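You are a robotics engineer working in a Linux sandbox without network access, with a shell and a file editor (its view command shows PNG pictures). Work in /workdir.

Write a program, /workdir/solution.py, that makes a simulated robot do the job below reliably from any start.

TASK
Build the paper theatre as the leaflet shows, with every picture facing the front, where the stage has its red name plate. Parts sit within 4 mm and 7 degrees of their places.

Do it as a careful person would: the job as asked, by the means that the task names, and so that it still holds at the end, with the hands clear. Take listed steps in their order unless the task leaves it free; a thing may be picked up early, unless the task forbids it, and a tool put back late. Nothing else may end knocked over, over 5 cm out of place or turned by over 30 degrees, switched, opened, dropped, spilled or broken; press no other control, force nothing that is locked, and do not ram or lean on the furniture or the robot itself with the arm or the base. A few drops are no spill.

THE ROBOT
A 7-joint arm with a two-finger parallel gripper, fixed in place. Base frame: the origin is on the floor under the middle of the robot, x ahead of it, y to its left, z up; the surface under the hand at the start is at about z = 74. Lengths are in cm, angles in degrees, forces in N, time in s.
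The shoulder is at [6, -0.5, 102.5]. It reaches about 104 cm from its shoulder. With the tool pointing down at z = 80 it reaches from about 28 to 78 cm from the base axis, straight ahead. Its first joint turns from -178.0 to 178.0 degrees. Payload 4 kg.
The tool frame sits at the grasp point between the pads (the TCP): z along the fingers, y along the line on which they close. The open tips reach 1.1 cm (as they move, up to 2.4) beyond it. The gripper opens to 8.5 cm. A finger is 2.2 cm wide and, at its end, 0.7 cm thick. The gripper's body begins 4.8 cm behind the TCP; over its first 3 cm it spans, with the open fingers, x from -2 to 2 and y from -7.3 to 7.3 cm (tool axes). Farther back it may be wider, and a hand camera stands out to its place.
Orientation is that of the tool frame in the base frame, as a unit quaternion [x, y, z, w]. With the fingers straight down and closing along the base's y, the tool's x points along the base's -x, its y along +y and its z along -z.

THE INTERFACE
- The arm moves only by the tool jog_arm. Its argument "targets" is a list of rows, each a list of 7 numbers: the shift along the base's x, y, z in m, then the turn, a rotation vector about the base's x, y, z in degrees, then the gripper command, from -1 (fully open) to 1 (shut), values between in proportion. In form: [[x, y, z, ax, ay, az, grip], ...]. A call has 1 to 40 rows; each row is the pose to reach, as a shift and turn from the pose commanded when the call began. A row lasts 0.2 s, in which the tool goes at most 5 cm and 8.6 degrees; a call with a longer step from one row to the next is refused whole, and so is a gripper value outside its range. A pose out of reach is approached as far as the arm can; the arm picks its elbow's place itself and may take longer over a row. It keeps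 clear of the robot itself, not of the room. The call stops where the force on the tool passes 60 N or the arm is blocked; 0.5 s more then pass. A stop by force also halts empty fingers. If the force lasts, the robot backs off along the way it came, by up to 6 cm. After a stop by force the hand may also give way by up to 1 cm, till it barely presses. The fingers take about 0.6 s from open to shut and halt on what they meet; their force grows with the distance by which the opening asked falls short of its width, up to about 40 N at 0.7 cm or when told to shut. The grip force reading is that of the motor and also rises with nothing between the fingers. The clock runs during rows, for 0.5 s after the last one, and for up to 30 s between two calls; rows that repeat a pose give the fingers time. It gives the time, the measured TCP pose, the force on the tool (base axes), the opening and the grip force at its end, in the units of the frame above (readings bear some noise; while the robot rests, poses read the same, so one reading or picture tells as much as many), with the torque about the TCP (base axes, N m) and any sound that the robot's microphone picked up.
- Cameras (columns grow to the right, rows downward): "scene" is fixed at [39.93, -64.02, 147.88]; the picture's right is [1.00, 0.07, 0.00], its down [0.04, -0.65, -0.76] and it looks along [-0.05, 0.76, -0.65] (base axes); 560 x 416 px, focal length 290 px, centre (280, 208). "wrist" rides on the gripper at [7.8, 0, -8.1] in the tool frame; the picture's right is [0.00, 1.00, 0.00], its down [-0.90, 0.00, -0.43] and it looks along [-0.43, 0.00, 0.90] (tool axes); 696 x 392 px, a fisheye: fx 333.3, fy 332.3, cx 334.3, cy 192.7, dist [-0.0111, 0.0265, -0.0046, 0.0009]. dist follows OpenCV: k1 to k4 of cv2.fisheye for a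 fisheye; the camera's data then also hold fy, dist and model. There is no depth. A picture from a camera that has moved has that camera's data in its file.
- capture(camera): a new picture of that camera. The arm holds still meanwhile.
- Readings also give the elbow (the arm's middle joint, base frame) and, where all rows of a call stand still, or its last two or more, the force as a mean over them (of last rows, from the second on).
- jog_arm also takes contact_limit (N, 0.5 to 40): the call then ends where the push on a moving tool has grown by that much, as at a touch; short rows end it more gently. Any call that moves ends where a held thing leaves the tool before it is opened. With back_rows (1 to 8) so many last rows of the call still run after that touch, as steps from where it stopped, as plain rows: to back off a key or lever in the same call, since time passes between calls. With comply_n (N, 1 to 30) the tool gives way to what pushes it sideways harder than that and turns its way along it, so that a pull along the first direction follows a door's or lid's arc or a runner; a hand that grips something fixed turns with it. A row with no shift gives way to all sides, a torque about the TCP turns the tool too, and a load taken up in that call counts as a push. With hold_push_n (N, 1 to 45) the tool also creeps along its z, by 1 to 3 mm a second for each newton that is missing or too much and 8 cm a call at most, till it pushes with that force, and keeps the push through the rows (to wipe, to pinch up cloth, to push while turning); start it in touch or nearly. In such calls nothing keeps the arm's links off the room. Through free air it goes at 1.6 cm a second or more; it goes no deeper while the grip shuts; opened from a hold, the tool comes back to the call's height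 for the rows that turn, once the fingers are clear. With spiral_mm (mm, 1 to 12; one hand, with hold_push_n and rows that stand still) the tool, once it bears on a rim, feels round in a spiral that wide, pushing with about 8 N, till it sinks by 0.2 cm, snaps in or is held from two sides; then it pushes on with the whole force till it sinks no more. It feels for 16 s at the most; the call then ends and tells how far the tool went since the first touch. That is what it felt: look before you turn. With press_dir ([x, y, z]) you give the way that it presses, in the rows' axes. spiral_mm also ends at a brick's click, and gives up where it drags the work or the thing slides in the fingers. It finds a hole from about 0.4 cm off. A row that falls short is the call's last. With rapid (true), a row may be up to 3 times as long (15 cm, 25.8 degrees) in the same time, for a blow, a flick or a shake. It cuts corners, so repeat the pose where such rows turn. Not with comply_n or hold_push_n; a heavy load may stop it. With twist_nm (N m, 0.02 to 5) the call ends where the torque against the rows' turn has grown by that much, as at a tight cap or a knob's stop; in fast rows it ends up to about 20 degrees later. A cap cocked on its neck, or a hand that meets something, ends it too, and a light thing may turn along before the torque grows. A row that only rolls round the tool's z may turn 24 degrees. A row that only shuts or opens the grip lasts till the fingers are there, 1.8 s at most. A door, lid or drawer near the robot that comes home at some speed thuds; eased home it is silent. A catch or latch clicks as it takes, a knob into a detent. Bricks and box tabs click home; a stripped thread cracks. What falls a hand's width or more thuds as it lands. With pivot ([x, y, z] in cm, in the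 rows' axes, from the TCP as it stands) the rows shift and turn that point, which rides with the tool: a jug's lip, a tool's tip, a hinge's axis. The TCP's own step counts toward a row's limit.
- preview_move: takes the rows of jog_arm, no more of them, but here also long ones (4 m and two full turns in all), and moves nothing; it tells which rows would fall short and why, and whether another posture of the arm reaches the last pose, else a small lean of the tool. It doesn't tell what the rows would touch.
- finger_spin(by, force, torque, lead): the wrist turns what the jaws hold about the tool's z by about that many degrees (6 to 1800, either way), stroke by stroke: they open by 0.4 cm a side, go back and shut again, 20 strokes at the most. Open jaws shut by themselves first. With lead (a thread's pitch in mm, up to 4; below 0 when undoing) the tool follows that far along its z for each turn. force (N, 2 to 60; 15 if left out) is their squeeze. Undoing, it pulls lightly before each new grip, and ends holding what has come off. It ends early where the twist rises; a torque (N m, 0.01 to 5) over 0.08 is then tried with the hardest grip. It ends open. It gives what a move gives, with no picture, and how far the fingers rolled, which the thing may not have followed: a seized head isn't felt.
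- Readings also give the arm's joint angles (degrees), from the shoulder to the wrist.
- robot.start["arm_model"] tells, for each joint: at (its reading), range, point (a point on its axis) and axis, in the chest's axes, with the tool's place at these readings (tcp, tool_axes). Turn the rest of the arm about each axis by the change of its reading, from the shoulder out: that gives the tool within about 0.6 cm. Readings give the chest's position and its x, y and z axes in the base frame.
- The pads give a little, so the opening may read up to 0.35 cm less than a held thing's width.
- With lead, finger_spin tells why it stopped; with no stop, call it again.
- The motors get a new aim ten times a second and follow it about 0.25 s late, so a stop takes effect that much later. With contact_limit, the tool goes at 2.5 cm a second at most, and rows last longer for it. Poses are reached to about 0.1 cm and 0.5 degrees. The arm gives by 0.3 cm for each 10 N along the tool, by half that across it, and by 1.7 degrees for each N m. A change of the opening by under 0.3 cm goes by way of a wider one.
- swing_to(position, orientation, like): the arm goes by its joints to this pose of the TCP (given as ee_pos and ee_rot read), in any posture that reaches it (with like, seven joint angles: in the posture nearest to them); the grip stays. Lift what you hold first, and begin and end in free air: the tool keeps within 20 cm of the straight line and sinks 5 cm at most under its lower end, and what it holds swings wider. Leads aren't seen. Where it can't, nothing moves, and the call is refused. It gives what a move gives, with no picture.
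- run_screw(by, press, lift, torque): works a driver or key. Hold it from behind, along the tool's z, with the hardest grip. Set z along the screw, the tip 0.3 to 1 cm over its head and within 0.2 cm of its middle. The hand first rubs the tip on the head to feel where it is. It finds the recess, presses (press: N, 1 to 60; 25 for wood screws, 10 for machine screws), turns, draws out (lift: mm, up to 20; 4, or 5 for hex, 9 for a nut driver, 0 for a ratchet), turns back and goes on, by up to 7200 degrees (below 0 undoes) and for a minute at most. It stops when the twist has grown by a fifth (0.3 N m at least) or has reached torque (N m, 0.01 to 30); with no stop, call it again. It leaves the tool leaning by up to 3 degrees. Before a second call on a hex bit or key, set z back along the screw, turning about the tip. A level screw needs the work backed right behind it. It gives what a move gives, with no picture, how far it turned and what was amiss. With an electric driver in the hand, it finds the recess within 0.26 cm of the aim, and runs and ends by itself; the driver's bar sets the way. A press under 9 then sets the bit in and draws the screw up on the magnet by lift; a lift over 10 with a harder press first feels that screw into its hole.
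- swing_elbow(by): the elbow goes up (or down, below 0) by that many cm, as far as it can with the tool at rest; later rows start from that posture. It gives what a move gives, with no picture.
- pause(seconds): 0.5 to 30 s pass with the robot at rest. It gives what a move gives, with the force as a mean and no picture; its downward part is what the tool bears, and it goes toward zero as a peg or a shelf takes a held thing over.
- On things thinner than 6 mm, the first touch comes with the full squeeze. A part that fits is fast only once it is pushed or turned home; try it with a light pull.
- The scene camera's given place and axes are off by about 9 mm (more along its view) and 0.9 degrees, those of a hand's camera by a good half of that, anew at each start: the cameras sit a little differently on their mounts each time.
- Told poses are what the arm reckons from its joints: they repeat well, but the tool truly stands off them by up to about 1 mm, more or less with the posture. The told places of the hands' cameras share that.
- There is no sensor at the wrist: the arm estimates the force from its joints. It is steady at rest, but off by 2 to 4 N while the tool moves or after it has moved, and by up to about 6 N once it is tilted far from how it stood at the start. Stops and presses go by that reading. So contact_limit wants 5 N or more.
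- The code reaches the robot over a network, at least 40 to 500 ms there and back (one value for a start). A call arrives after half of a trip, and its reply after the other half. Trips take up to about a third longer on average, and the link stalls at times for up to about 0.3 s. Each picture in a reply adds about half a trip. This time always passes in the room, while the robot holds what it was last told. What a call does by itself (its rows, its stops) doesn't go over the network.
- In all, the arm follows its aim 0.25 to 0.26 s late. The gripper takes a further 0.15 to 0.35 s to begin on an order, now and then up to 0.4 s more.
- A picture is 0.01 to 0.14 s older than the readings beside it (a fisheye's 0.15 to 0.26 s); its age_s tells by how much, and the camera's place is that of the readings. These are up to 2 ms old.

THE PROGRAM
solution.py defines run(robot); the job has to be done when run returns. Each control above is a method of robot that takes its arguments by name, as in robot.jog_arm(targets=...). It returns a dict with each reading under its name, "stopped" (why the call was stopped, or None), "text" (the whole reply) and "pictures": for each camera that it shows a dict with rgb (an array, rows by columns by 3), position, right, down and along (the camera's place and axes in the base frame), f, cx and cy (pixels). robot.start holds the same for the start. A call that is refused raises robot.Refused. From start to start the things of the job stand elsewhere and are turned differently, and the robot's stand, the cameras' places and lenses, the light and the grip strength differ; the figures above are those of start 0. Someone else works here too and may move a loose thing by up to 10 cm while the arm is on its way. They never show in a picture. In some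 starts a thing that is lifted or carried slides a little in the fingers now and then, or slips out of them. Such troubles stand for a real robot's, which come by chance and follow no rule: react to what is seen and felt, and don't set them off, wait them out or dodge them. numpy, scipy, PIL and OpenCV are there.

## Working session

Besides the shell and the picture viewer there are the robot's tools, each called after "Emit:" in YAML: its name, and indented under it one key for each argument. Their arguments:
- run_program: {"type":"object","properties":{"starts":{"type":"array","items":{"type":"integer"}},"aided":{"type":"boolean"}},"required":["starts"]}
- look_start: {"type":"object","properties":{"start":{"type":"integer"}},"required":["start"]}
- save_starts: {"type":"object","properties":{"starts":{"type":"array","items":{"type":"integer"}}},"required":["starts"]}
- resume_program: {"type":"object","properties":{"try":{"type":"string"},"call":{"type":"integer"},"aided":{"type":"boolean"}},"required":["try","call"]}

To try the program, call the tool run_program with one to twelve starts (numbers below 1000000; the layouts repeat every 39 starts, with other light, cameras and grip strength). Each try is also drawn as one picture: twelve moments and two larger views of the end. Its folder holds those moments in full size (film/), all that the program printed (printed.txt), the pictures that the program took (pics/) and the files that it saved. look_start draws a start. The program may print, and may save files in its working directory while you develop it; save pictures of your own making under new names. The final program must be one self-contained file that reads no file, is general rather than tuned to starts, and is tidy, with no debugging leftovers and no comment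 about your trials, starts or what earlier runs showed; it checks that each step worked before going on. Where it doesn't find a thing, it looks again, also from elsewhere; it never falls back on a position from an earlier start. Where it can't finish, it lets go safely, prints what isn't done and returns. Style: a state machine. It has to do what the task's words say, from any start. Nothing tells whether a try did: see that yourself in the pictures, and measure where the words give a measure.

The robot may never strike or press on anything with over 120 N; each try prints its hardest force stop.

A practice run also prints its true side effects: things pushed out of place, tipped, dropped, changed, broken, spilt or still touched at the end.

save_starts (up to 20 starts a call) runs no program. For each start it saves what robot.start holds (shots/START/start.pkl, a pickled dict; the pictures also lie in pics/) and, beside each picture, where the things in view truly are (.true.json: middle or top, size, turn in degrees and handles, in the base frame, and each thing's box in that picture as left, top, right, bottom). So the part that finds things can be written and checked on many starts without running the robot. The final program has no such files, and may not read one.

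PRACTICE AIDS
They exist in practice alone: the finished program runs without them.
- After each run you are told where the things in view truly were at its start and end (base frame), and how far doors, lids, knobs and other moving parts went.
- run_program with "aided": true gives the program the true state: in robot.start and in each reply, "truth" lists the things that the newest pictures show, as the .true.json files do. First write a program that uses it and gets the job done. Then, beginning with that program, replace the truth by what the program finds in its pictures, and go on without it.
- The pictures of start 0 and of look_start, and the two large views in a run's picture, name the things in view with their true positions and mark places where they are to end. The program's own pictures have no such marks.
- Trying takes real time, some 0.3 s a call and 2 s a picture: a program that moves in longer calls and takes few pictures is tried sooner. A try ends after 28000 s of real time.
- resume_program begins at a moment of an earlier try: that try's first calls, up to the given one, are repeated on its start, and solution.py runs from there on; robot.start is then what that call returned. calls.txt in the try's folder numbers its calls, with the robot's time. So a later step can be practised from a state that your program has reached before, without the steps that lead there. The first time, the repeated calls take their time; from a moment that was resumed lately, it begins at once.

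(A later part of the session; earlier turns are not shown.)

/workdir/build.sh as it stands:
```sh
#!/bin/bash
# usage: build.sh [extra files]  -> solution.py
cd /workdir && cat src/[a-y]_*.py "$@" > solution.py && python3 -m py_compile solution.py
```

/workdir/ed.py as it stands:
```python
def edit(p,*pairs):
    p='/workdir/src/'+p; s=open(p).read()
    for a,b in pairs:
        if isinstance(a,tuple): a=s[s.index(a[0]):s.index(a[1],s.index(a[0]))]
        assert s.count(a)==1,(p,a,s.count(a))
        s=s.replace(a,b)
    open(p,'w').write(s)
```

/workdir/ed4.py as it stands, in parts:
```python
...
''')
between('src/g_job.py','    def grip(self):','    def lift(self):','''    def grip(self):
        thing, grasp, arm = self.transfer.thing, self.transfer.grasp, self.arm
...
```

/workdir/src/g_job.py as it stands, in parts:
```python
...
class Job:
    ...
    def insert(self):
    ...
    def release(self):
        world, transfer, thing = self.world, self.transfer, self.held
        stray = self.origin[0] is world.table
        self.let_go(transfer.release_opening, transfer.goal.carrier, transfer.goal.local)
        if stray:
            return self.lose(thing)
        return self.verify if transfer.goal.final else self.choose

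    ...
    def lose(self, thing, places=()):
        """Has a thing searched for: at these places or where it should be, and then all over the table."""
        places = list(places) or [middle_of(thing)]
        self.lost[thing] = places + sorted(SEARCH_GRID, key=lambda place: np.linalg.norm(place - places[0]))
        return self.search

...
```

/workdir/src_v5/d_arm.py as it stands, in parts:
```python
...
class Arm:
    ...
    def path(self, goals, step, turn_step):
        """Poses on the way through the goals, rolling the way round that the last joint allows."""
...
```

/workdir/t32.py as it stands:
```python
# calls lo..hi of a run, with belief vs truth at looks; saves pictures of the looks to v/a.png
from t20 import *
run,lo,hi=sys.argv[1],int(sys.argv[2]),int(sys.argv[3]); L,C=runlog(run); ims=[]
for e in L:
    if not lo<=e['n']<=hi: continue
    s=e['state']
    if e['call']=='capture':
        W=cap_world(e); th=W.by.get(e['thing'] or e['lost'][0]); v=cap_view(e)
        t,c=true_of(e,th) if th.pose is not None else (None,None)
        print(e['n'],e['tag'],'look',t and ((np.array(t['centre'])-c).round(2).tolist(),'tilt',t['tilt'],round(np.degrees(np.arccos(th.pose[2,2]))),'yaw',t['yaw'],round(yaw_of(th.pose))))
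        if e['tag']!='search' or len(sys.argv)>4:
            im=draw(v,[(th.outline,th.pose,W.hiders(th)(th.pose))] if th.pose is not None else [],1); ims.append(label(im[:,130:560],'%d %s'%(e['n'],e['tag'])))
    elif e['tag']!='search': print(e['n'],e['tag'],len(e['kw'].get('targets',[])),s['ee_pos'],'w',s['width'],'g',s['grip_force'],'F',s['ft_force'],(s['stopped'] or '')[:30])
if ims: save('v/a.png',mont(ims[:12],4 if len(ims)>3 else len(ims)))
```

```bash
cd /workdir; export OMP_NUM_THREADS=1 OPENBLAS_NUM_THREADS=1; cat > v/e.py <<'E'
import sys; sys.path.insert(0,'/workdir')
from ed import edit
edit('g_job.py',("""        stray = self.origin[0] is world.table
""",""),("""        if stray:
            return self.lose(thing)""","""        if self.origin[0] is world.table or thing in world.cards and not transfer.goal.final:
            return self.lose(thing)"""))
E
python3 v/e.py; timeout 200 python3 t32.py 028_start162 108 184 | cut -c1-130
```

```text
109 search look None
110 approach 31 [56.82, 16.67, 92.88] w 8.53 g 0.0 F [0.1, 0.6, -1.0] 
111 approach 1 [56.82, 16.68, 92.9] w 8.53 g 0.0 F [0.1, 0.6, -0.9] 
112 approach look ([0.19, -0.17, 0.0], 'tilt', 90, 90, 'yaw', -92.0, -91)
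113 approach 7 [56.84, 16.54, 78.29] w 8.53 g 0.0 F [-3.4, 0.6, 1.4] 
114 approach look ([0.15, -0.13, -0.0], 'tilt', 90, 90, 'yaw', -92.0, -90)
115 grip 16 [56.88, 16.59, 75.86] w 8.53 g 0.0 F [-2.7, -0.2, 2.0] stopped in row 15: the force o
116 grip 3 [56.92, 16.6, 76.48] w 8.53 g 0.0 F [-1.4, 1.3, 0.5] 
117 grip 2 [56.92, 16.6, 76.57] w 6.84 g 0.0 F [-2.1, 1.5, 0.7] 
118 grip 3 [57.02, 16.63, 76.88] w 6.03 g 0.0 F [-1.6, 0.1, 2.3] stopped in row 3: the held thi
119 grip 3 [57.1, 16.61, 76.91] w 5.77 g 0.8 F [-0.6, 0.3, 3.6] 
120 grip 3 [57.08, 16.62, 76.98] w 5.37 g 0.4 F [-1.5, 0.9, 4.0] 
121 grip 1 [57.05, 16.61, 76.77] w 8.47 g 0.0 F [-0.7, 0.9, -0.8] 
125 search look ([0.85, -0.03, -0.0], 'tilt', 90, 90, 'yaw', -91.0, -90)
127 search look ([0.85, -0.03, -0.0], 'tilt', 90, 90, 'yaw', -91.0, -90)
129 search look ([0.85, -0.03, -0.0], 'tilt', 90, 90, 'yaw', -91.0, -90)
131 search look ([0.85, -0.03, -0.0], 'tilt', 90, 90, 'yaw', -91.0, -90)
133 search look ([0.85, -0.03, -0.0], 'tilt', 90, 90, 'yaw', -91.0, -90)
135 search look ([0.85, -0.03, -0.0], 'tilt', 90, 90, 'yaw', -91.0, -90)
136 approach 34 [57.4, 17.17, 93.16] w 8.47 g 0.0 F [-2.6, -0.7, -0.7] 
137 approach 1 [57.39, 17.17, 93.17] w 8.47 g 0.0 F [-2.5, -0.6, -0.8] 
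138 approach look ([0.2, -0.14, -0.1], 'tilt', 90, 88, 'yaw', -91.0, -89)
139 approach 7 [57.31, 17.78, 78.95] w 8.47 g 0.1 F [-3.2, -0.6, 0.2] 
140 approach look ([0.25, -0.07, -0.07], 'tilt', 90, 88, 'yaw', -91.0, -89)
141 grip 17 [57.42, 17.11, 76.32] w 8.47 g 0.9 F [-5.4, -0.5, 2.2] stopped in row 16: the force o
142 grip 3 [57.4, 17.09, 76.93] w 8.47 g 0.0 F [-5.4, -0.9, 1.0] 
143 grip 2 [57.4, 17.09, 76.91] w 6.76 g 0.1 F [-5.1, -1.0, 0.9] 
144 grip 3 [57.44, 17.17, 77.05] w 6.0 g 0.3 F [-4.7, -0.4, 3.0] 
145 grip 3 [57.48, 17.11, 77.07] w 5.68 g 0.4 F [-3.7, -1.2, 2.9] 
146 grip 3 [57.37, 17.11, 77.13] w 5.45 g 1.5 F [-4.7, -1.5, 5.3] 
147 lift 6 [57.43, 17.1, 78.94] w 5.39 g 0.0 F [-4.0, -0.7, -2.2] 
151 search look None
153 search look None
155 search look None
157 search look None
159 search look None
161 search look None
162 approach 12 [58.38, 16.78, 93.16] w 8.47 g 0.0 F [1.4, 1.7, 1.7] 
163 approach 0 [58.33, 16.87, 93.16] w 8.47 g 0.1 F [1.9, 1.2, 3.0] 
164 approach 1 [58.33, 16.87, 93.14] w 8.47 g 0.0 F [2.0, 1.2, 3.0] 
165 approach look ([0.15, -0.12, 0.28], 'tilt', 90, 90, 'yaw', -90.0, -89)
166 approach 7 [58.44, 15.58, 78.57] w 8.47 g 0.1 F [2.3, 0.1, 1.7] 
167 approach look ([0.15, -0.12, 0.28], 'tilt', 90, 90, 'yaw', -90.0, -89)
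168 grip 16 [58.45, 16.84, 76.32] w 8.44 g 0.5 F [1.7, 0.5, 3.0] stopped in row 16: the force o
169 grip 3 [58.45, 16.88, 76.8] w 8.44 g 0.1 F [2.9, 0.3, 2.1] 
170 grip 2 [58.45, 16.88, 76.81] w 6.84 g 0.8 F [2.6, 0.6, 2.7] 
171 grip 3 [58.5, 16.82, 76.93] w 6.32 g 11.9 F [2.9, 0.2, 3.7] 
172 lift 6 [58.43, 16.85, 78.82] w 6.32 g 11.6 F [1.8, -0.4, -0.1] 
173 lift look ([-0.01, 0.15, 0.33], 'tilt', 90, 90, 'yaw', -88.0, -92)
174 carry 22 [54.17, 9.11, 93.14] w 6.32 g 11.5 F [-3.4, 2.6, -0.1] 
175 carry look ([0.05, 0.01, 0.11], 'tilt', 92, 90, 'yaw', 3.0, 0)
176 carry 6 [54.11, 9.13, 82.44] w 6.32 g 11.7 F [-1.1, 1.8, 1.5] 
177 align look ([0.11, 0.06, 0.12], 'tilt', 91, 90, 'yaw', 1.0, 0)
178 align 6 [54.06, 9.01, 80.06] w 6.32 g 11.8 F [-3.7, 0.5, 1.6] 
179 align look ([0.02, 0.02, 0.05], 'tilt', 90, 90, 'yaw', 1.0, 0)
180 set_down 6 [54.07, 9.12, 78.98] w 6.32 g 11.1 F [-3.5, 1.8, 0.5] 
181 release 4 [54.1, 9.1, 78.95] w 7.63 g 0.0 F [-3.2, 1.7, -0.4] 
182 release 5 [55.11, 8.97, 80.95] w 7.63 g 0.0 F [-2.0, 0.6, 0.6] 
183 release 3 [55.09, 9.01, 81.93] w 7.63 g 0.1 F [-2.7, 1.1, -1.6] 
```

View /workdir/v/a.png

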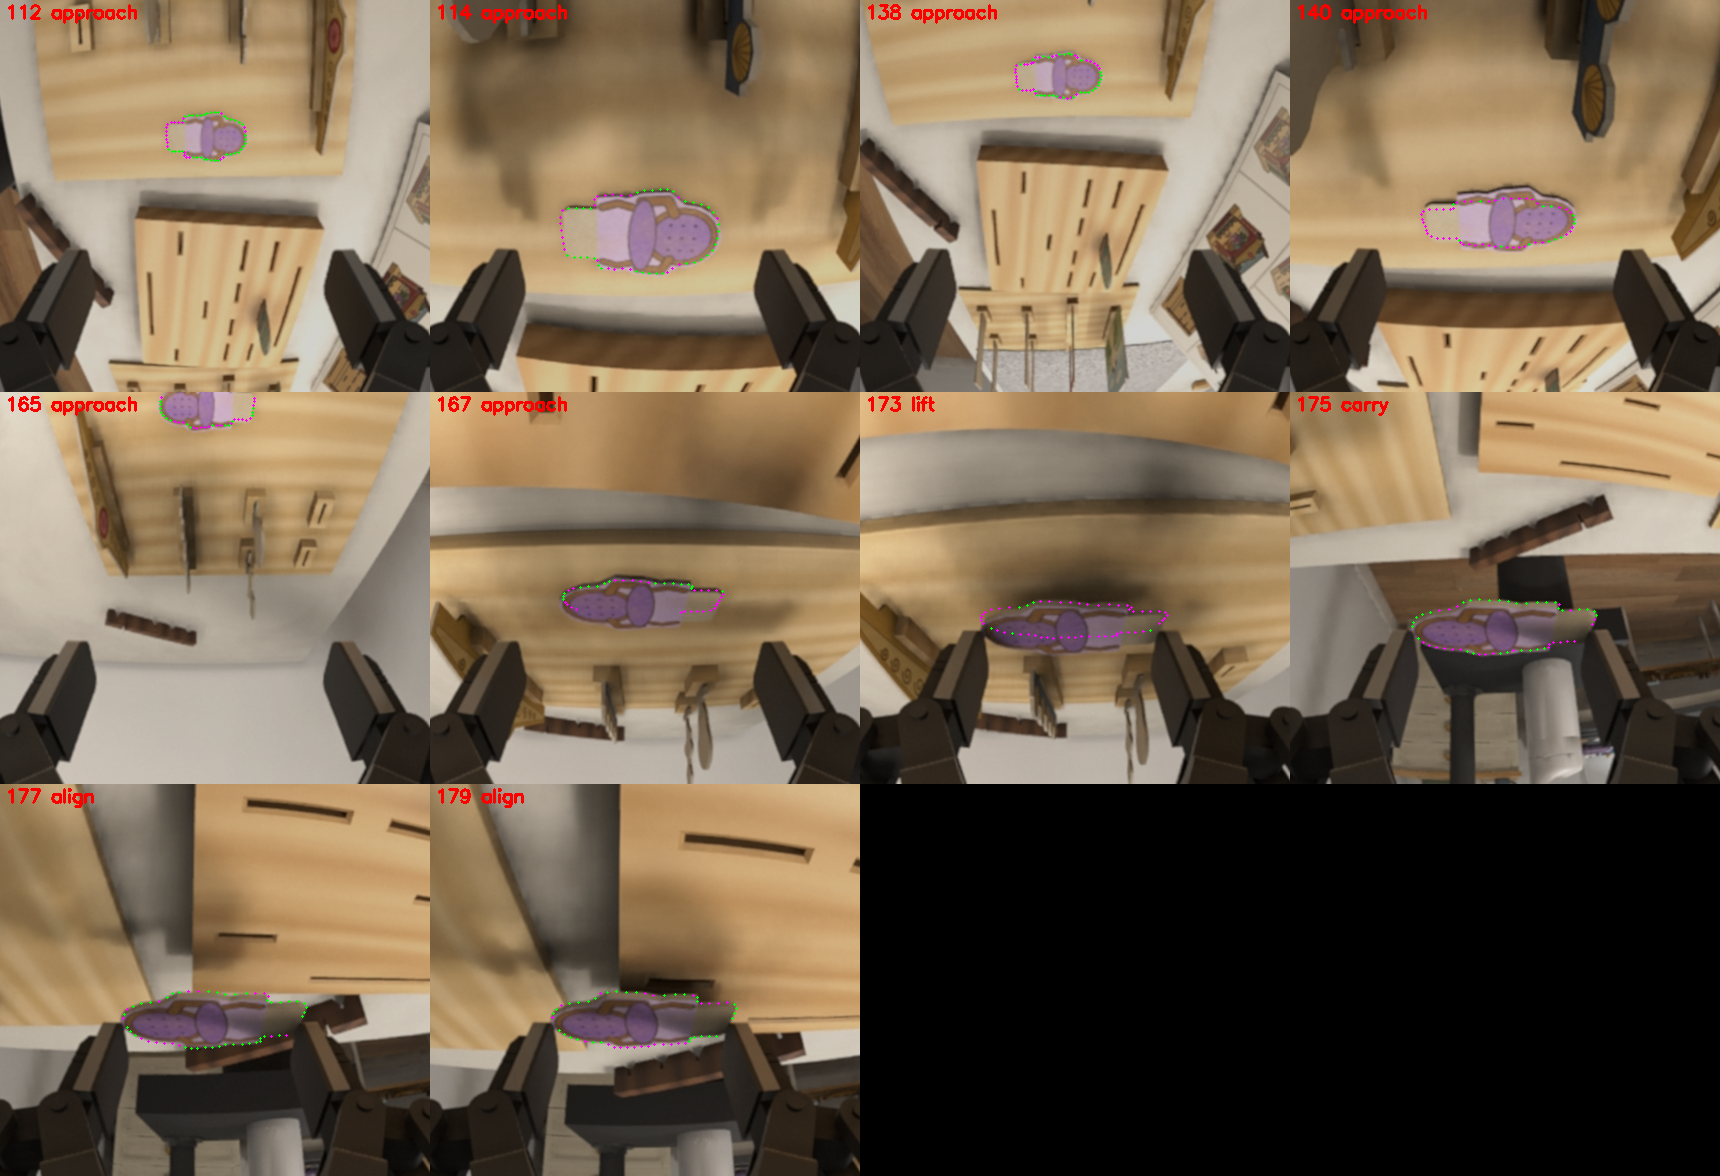

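```bash
cd /workdir; export OMP_NUM_THREADS=1 OPENBLAS_NUM_THREADS=1; ./build.sh z_dev.py; timeout 250 python3 t18.py 2 | tail -5 | cut -c1-200
```

```text
Traceback (most recent call last):
  File "/workdir/t18.py", line 72, in <module>
    for n in map(int,sys.argv[1:]): run_fake(n)
                                    ~~~~~~~~^^^
  File "/workdir/t18.py", line 69, in run_fake
    job=J(R); job.work(job.survey)
              ~~~~~~~~^^^^^^^^^^^^
  File "/workdir/src/g_job.py", line 540, in work
    state = state()
  File "/workdir/src/g_job.py", line 504, in inspect
    found = find_again(world, part, views, middle_of(part))
  File "/workdir/src/e_stray.py", line 183, in find_again
    found = (refit_beam if thing in world.beams else refit_stray)(world, thing, views)
  File "/workdir/src/e_find.py", line 36, in refit_beam
    for start in (T, *(seek(beam.edges, guess, views, solids(guess), shift, 7.0) for guess, shift in guesses))]
                 ^^^^^^^^^^^^^^^^^^^^^^^^^^^^^^^^^^^^^^^^^^^^^^^^^^^^^^^^^^^^^^^^^^^^^^^^^^^^^^^^^^^^^^^^^^^^^
  File "/workdir/src/e_find.py", line 36, in <genexpr>
    for start in (T, *(seek(beam.edges, guess, views, solids(guess), shift, 7.0) for guess, shift in guesses))]
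                       ~~~~^^^^^^^^^^^^^^^^^^^^^^^^^^^^^^^^^^^^^^^^^^^^^^^^^^^^^
  File "/workdir/src/c_vision.py", line 150, in seek
    pixel = min(np.linalg.norm(view.camera[:3, 3] - T[:3, 3]) for view in views) / views[0].lens["f"]
            ~~~^^^^^^^^^^^^^^^^^^^^^^^^^^^^^^^^^^^^^^^^^^^^^^^^^^^^^^^^^^^^^^^^^
  File "/workdir/src/c_vision.py", line 150, in <genexpr>
    pixel = min(np.linalg.norm(view.camera[:3, 3] - T[:3, 3]) for view in views) / views[0].lens["f"]
                               ^^^^^^^^^^^
AttributeError: 'NoneType' object has no attribute 'camera'
```

Emit:
run_program:
  starts: [158,163,164,165,166,167]
  aided: true

```text
start 158: the program ran to its end; ended at 660 s after 404 calls; force stops 0; side effects: none; picture: runs/029_start158/film.png
truly, at the start (base frame, cm): theatre stage middle [54.5, 0.3, 75.3], turned 95.0 degrees; fountain figure middle [47.0, 29.2, 78.2], turned -95.0 degrees; armchair figure middle [47.6, 35.5, 78.0], turned -95.0 degrees; flower urn figure middle [53.0, 28.6, 78.0], turned -95.0 degrees; dancer figure middle [53.5, 35.0, 78.7], turned -95.0 degrees; footlight strip middle [59.2, 31.2, 76.7], turned -95.0 degrees; garden backdrop middle [66.1, -26.0, 81.2], turned -90.0 degrees; tree wing middle [52.6, -20.9, 81.0], turned -90.0 degrees; tree wing middle [52.6, -31.1, 81.0], turned -90.0 degrees; column wing middle [45.8, -20.3, 81.0], turned -90.0 degrees; column wing middle [45.8, -31.7, 81.0], turned -90.0 degrees; stage arch middle [59.2, -26.0, 81.2], turned -90.0 degrees; roof beam middle [41.5, 35.6, 75.6], turned -166.0 degrees; roof beam middle [71.7, 33.9, 74.6], turned -22.0 degrees; roof crest middle [65.3, 26.5, 77.2], turned -95.0 degrees; figure board middle [55.4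, 27.4, 74.9], turned -95.0 degrees
truly, at the end (base frame, cm): theatre stage middle [54.5, 0.3, 75.3], turned 95.0 degrees; fountain figure middle [50.4, 0.0, 78.7], turned 95.0 degrees; armchair figure middle [53.4, -2.3, 78.4], turned 96.0 degrees; flower urn figure middle [52.9, 2.8, 78.4], turned 96.0 degrees; dancer figure middle [56.1, 0.5, 79.2], turned 95.0 degrees; footlight strip middle [61.7, 1.1, 77.1], turned 95.0 degrees; garden backdrop middle [47.6, -0.3, 81.6], turned 95.0 degrees; tree wing middle [51.0, -6.7, 81.4], turned 96.0 degrees; tree wing middle [49.7, 6.6, 81.4], turned 95.0 degrees; column wing middle [53.8, -7.1, 81.4], turned 96.0 degrees; column wing middle [52.4, 7.5, 81.4], turned 95.0 degrees; stage arch middle [58.9, 0.8, 81.6], turned 95.0 degrees; roof beam middle [54.1, -7.9, 87.7], turned 95.0 degrees; roof beam middle [52.4, 8.4, 87.7], turned 96.0 degrees; roof crest middle [57.5, 0.7, 89.7], turned 96.0 degrees
The theatre is built.
clock 660.2 cpu 52 calls 404

start 163: the program ran to its end; ended at 661 s after 423 calls; force stops 0; side effects: none; picture: runs/029_start163/film.png
truly, at the start (base frame, cm): theatre stage middle [60.4, 18.8, 75.3], turned -88.0 degrees; fountain figure middle [46.1, 46.3, 78.2], turned -82.0 degrees; armchair figure middle [45.2, 52.6, 78.0], turned -82.0 degrees; flower urn figure middle [52.1, 47.2, 78.0], turned -82.0 degrees; dancer figure middle [51.2, 53.5, 78.7], turned -82.0 degrees; footlight strip middle [57.6, 51.2, 76.7], turned -82.0 degrees; garden backdrop middle [65.4, -6.1, 81.2], turned -91.0 degrees; tree wing middle [52.1, -0.7, 81.0], turned -91.0 degrees; tree wing middle [51.9, -10.9, 81.0], turned -91.0 degrees; column wing middle [45.3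, 0.1, 81.0], turned -91.0 degrees; column wing middle [45.1, -11.3, 81.0], turned -91.0 degrees; stage arch middle [58.6, -5.9, 81.2], turned -91.0 degrees; roof beam middle [52.0, 40.6, 75.9], turned -82.0 degrees; roof beam middle [47.0, 35.6, 75.9], turned -69.0 degrees; roof crest middle [64.6, 48.0, 77.2], turned -82.0 degrees; scenery board middle [55.4, -5.9, 74.9], turned -91.0 degrees
truly, at the end (base frame, cm): theatre stage middle [60.4, 18.7, 75.3], turned -88.0 degrees; fountain figure middle [64.6, 18.8, 78.7], turned -88.0 degrees; armchair figure middle [61.7, 21.4, 78.4], turned -88.0 degrees; flower urn figure middle [61.9, 16.2, 78.4], turned -88.0 degrees; dancer figure middle [58.8, 18.7, 79.2], turned -88.0 degrees; footlight strip middle [53.2, 18.5, 77.1], turned -88.0 degrees; garden backdrop middle [67.4, 19.0, 81.6], turned -88.0 degrees; tree wing middle [64.4, 25.6, 81.4], turned -88.0 degrees; tree wing middle [64.8, 12.2, 81.4], turned -89.0 degrees; column wing middle [61.6, 26.1, 81.4], turned -88.0 degrees; column wing middle [62.0, 11.4, 81.4], turned -89.0 degrees; stage arch middle [56.0, 18.6, 81.6], turned -88.0 degrees; roof beam middle [61.4, 27.0, 87.7], turned -88.0 degrees; roof beam middle [61.9, 10.5, 87.7], turned -88.0 degrees; roof crest middle [57.4, 18.7, 89.7], turned -88.0 degrees; scenery board middle [55.5, -5.9, 74.9], turned -91.0 degrees
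<186 miss left tree>[231 carry left colu LEFT]<232 carry>search left colu><287 miss right col>mmThe theatre is built.
clock 660.9 cpu 77 calls 423

start 164: the program ran to its end; ended at 809 s after 523 calls; force stops 0; side effects: none; picture: runs/029_start164/film.png
truly, at the start (base frame, cm): theatre stage middle [67.5, 3.4, 75.3], turned -90.0 degrees; fountain figure middle [56.0, 34.3, 78.2], turned -93.0 degrees; armchair figure middle [56.4, 40.7, 78.0], turned -93.0 degrees; dancer figure middle [62.4, 40.4, 78.7], turned -93.0 degrees; footlight strip middle [68.2, 36.8, 76.7], turned -93.0 degrees; garden backdrop middle [76.1, -21.0, 81.2], turned -90.0 degrees; tree wing middle [62.6, -15.9, 81.0], turned -90.0 degrees; tree wing middle [62.6, -26.1, 81.0], turned -90.0 degrees; column wing middle [55.8, -15.3, 81.0], turned -90.0 degrees; column wing middle [55.8, -26.7, 81.0], turned -90.0 degrees; stage arch middle [69.2, -21.0, 81.2], turned -90.0 degrees; roof beam middle [55.1, 11.1, 75.1], turned 12.0 degrees; roof beam middle [80.1, 34.5, 75.1], turned 175.0 degrees; roof crest middle [74.4, 32.3, 77.2], turned -93.0 degrees; figure board middle [64.5, 32.8, 74.9], turned -93.0 degrees
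truly, at the end (base frame, cm): theatre stage middle [67.5, 3.4, 75.3], turned -89.0 degrees; armchair figure middle [68.9, 6.0, 78.4], turned -89.0 degrees; flower urn figure middle [68.9, 0.8, 78.4], turned -89.0 degrees; dancer figure middle [65.9, 3.4, 79.2], turned -89.0 degrees; footlight strip middle [60.3, 3.4, 77.1], turned -89.0 degrees; garden backdrop middle [74.5, 3.5, 81.6], turned -89.0 degrees; tree wing middle [71.7, 10.2, 81.4], turned -89.0 degrees; tree wing middle [71.8, -3.2, 81.4], turned -90.0 degrees; column wing middle [68.9, 10.7, 81.4], turned -89.0 degrees; column wing middle [69.0, -3.8, 81.4], turned -89.0 degrees; stage arch middle [63.1, 3.4, 81.6], turned -89.0 degrees; roof beam middle [68.8, 11.7, 87.7], turned -89.0 degrees; roof beam middle [68.9, -4.7, 87.7], turned -89.0 degrees; roof crest middle [64.5, 3.5, 89.7], turned -90.0 degrees
<52 miss fountain><196 miss left tree>[241 carry left colu LEFT]<242 carry>search left colu><359 miss first bea>mmmmmmm<409 note_miss>put_back first bea><411 put_back>lower_back first bea><414 lower_back>search first bea><449 miss first bea>The theatre is built.
clock 808.7 cpu 98 calls 523

start 165: the program ran to its end; ended at 645 s after 366 calls; force stops 0; side effects: none; picture: runs/029_start165/film.png
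truly, at the start (base frame, cm): theatre stage middle [50.8, 16.6, 75.3], turned 5.0 degrees; fountain figure middle [42.0, 44.3, 78.2], turned -83.0 degrees; armchair figure middle [41.3, 50.6, 78.0], turned -83.0 degrees; flower urn figure middle [48.0, 45.0, 78.0], turned -83.0 degrees; dancer figure middle [47.2, 51.3, 78.7], turned -83.0 degrees; footlight strip middle [53.6, 48.8, 76.7], turned -83.0 degrees; garden backdrop middle [59.0, -8.1, 81.2], turned -85.0 degrees; tree wing middle [45.2, -4.1, 81.0], turned -85.0 degrees; tree wing middle [46.0, -14.2, 81.0], turned -85.0 degrees; column wing middle [38.3, -4.0, 81.0], turned -85.0 degrees; column wing middle [39.2, -15.4, 81.0], turned -85.0 degrees; stage arch middle [52.1, -8.6, 81.2], turned -85.0 degrees; roof beam middle [51.3, 36.7, 75.9], turned -64.0 degrees; roof beam middle [56.4, 52.4, 75.9], turned 12.0 degrees; roof crest middle [60.5, 45.4, 77.2], turned -83.0 degrees; scenery board middle [48.9, -8.9, 74.9], turned -85.0 degrees
truly, at the end (base frame, cm): theatre stage middle [50.8, 16.6, 75.3], turned 5.0 degrees; fountain figure middle [50.4, 20.8, 78.7], turned 5.0 degrees; armchair figure middle [48.1, 17.8, 78.4], turned 5.0 degrees; flower urn figure middle [53.1, 18.2, 78.4], turned 5.0 degrees; dancer figure middle [50.9, 15.0, 79.2], turned 5.0 degrees; footlight strip middle [51.4, 9.4, 77.1], turned 5.0 degrees; garden backdrop middle [50.1, 23.5, 81.6], turned 5.0 degrees; tree wing middle [43.7, 20.2, 81.4], turned 5.0 degrees; tree wing middle [57.1, 21.4, 81.4], turned 5.0 degrees; column wing middle [43.4, 17.4, 81.4], turned 5.0 degrees; column wing middle [58.0, 18.6, 81.4], turned 5.0 degrees; stage arch middle [51.1, 12.2, 81.6], turned 5.0 degrees; roof beam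 middle [58.8, 18.6, 87.7], turned 6.0 degrees; roof beam middle [42.4, 17.2, 87.7], turned 5.0 degrees; roof crest middle [51.0, 13.6, 89.7], turned 5.0 degrees; scenery board middle [49.0, -8.9, 74.9], turned -85.0 degrees
The theatre is built.
clock 644.7 cpu 47 calls 366

start 166: the program ran to its end; ended at 662 s after 429 calls; force stops 0; side effects: none; picture: runs/029_start166/film.png
truly, at the start (base frame, cm): theatre stage middle [60.2, 19.9, 75.3], turned -163.0 degrees; fountain figure middle [52.3, 48.4, 78.2], turned -88.0 degrees; armchair figure middle [52.0, 54.8, 78.0], turned -88.0 degrees; flower urn figure middle [58.2, 48.6, 78.0], turned -88.0 degrees; dancer figure middle [58.0, 55.0, 78.7], turned -88.0 degrees; footlight strip middle [64.1, 52.0, 76.7], turned -88.0 degrees; garden backdrop middle [69.2, -4.8, 81.2], turned -89.0 degrees; tree wing middle [55.7, 0.2, 81.0], turned -89.0 degrees; tree wing middle [55.8, -10.0, 81.0], turned -89.0 degrees; column wing middle [48.9, 0.8, 81.0], turned -90.0 degrees; column wing middle [49.0, -10.6, 81.0], turned -89.0 degrees; stage arch middle [62.3, -4.8, 81.2], turned -89.0 degrees; roof beam middle [46.2, 43.7, 74.6], turned 178.0 degrees; roof beam middle [61.6, 45.8, 75.9], turned 178.0 degrees; roof crest middle [70.8, 48.0, 77.2], turned -88.0 degrees; scenery board middle [59.1, -4.8, 74.9], turned -89.0 degrees
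truly, at the end (base frame, cm): theatre stage middle [60.2, 19.9, 75.3], turned -163.0 degrees; fountain figure middle [61.4, 15.8, 78.7], turned -163.0 degrees; armchair figure middle [63.1, 19.3, 78.4], turned -163.0 degrees; flower urn figure middle [58.2, 17.8, 78.4], turned -163.0 degrees; dancer figure middle [59.8, 21.4, 79.2], turned -163.0 degrees; footlight strip middle [58.2, 26.8, 77.1], turned -164.0 degrees; garden backdrop middle [62.2, 13.2, 81.6], turned -163.0 degrees; tree wing middle [67.8, 17.7, 81.4], turned -163.0 degrees; tree wing middle [54.9, 13.9, 81.4], turned -163.0 degrees; column wing middle [67.6, 20.6, 81.4], turned -163.0 degrees; column wing middle [53.6, 16.4, 81.4], turned -163.0 degrees; stage arch middle [59.0, 24.1, 81.6], turned -163.0 degrees; roof beam middle [68.5, 21.0, 87.7], turned -163.0 degrees; roof beam middle [52.7, 16.2, 87.7], turned -164.0 degrees; roof crest middle [59.3, 22.7, 89.7], turned -163.0 degrees; scenery board middle [59.1, -4.9, 74.9], turned -90.0 degrees
<163 miss backdrop>The theatre is built.
clock 662.1 cpu 62 calls 429

start 167: the program ran to its end; ended at 557 s after 381 calls; force stops 0; side effects: none; picture: runs/029_start167/film.png
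truly, at the start (base frame, cm): theatre stage middle [54.0, 4.2, 75.3], turned -94.0 degrees; fountain figure middle [46.0, 31.3, 78.2], turned -85.0 degrees; armchair figure middle [45.4, 37.6, 78.0], turned -85.0 degrees; flower urn figure middle [52.0, 31.8, 78.0], turned -85.0 degrees; dancer figure middle [51.4, 38.2, 78.7], turned -85.0 degrees; footlight strip middle [57.7, 35.5, 76.7], turned -85.0 degrees; garden backdrop middle [66.1, -21.0, 81.2], turned -90.0 degrees; tree wing middle [52.6, -15.9, 81.0], turned -90.0 degrees; tree wing middle [52.6, -26.1, 81.0], turned -90.0 degrees; column wing middle [45.8, -15.3, 81.0], turned -90.0 degrees; column wing middle [45.8, -26.7, 81.0], turned -90.0 degrees; stage arch middle [59.2, -21.0, 81.2], turned -90.0 degrees; roof beam middle [53.0, 19.5, 75.9], turned -75.0 degrees; roof beam middle [83.4, 37.9, 75.1], turned 36.0 degrees; roof crest middle [64.5, 31.9, 77.2], turned -85.0 degrees; scenery board middle [56.0, -21.0, 74.9], turned -90.0 degrees
truly, at the end (base frame, cm): theatre stage middle [54.0, 4.2, 75.3], turned -94.0 degrees; fountain figure middle [58.2, 3.8, 78.7], turned -94.0 degrees; armchair figure middle [55.6, 6.6, 78.4], turned -94.0 degrees; flower urn figure middle [55.2, 1.5, 78.4], turned -94.0 degrees; dancer figure middle [52.4, 4.3, 79.2], turned -95.0 degrees; footlight strip middle [46.8, 4.8, 77.1], turned -95.0 degrees; garden backdrop middle [61.0, 3.6, 81.6], turned -95.0 degrees; tree wing middle [58.7, 10.6, 81.4], turned -95.0 degrees; tree wing middle [57.6, -2.8, 81.4], turned -94.0 degrees; column wing middle [56.0, 11.4, 81.4], turned -95.0 degrees; column wing middle [54.8, -3.2, 81.4], turned -94.0 degrees; stage arch middle [49.6, 4.6, 81.6], turned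 -95.0 degrees; roof beam middle [56.0, 12.3, 87.7], turned -95.0 degrees; roof beam middle [54.6, -4.1, 87.7], turned -95.0 degrees; roof crest middle [51.0, 4.4, 89.7], turned -95.0 degrees; scenery board middle [55.9, -21.0, 74.9], turned -90.0 degrees
The theatre is built.
clock 556.5 cpu 49 calls 381
```

```bash
cd /workdir && wc -l src/*.py && ls runs | tail -20
```

```text
    65 src/a_core.py
   353 src/b_kit.py
   290 src/c_vision.py
   189 src/d_arm.py
   213 src/e_find.py
   209 src/e_stray.py
   266 src/f_plan.py
   135 src/f_stray.py
   554 src/g_job.py
  2274 total
020_start144
021_start144
022_start144
023_start123
024_start123
025_start123
026_start126
027_start130
028_start157
028_start158
028_start159
028_start160
028_start161
028_start162
029_start158
029_start163
029_start164
029_start165
029_start166
029_start167
```

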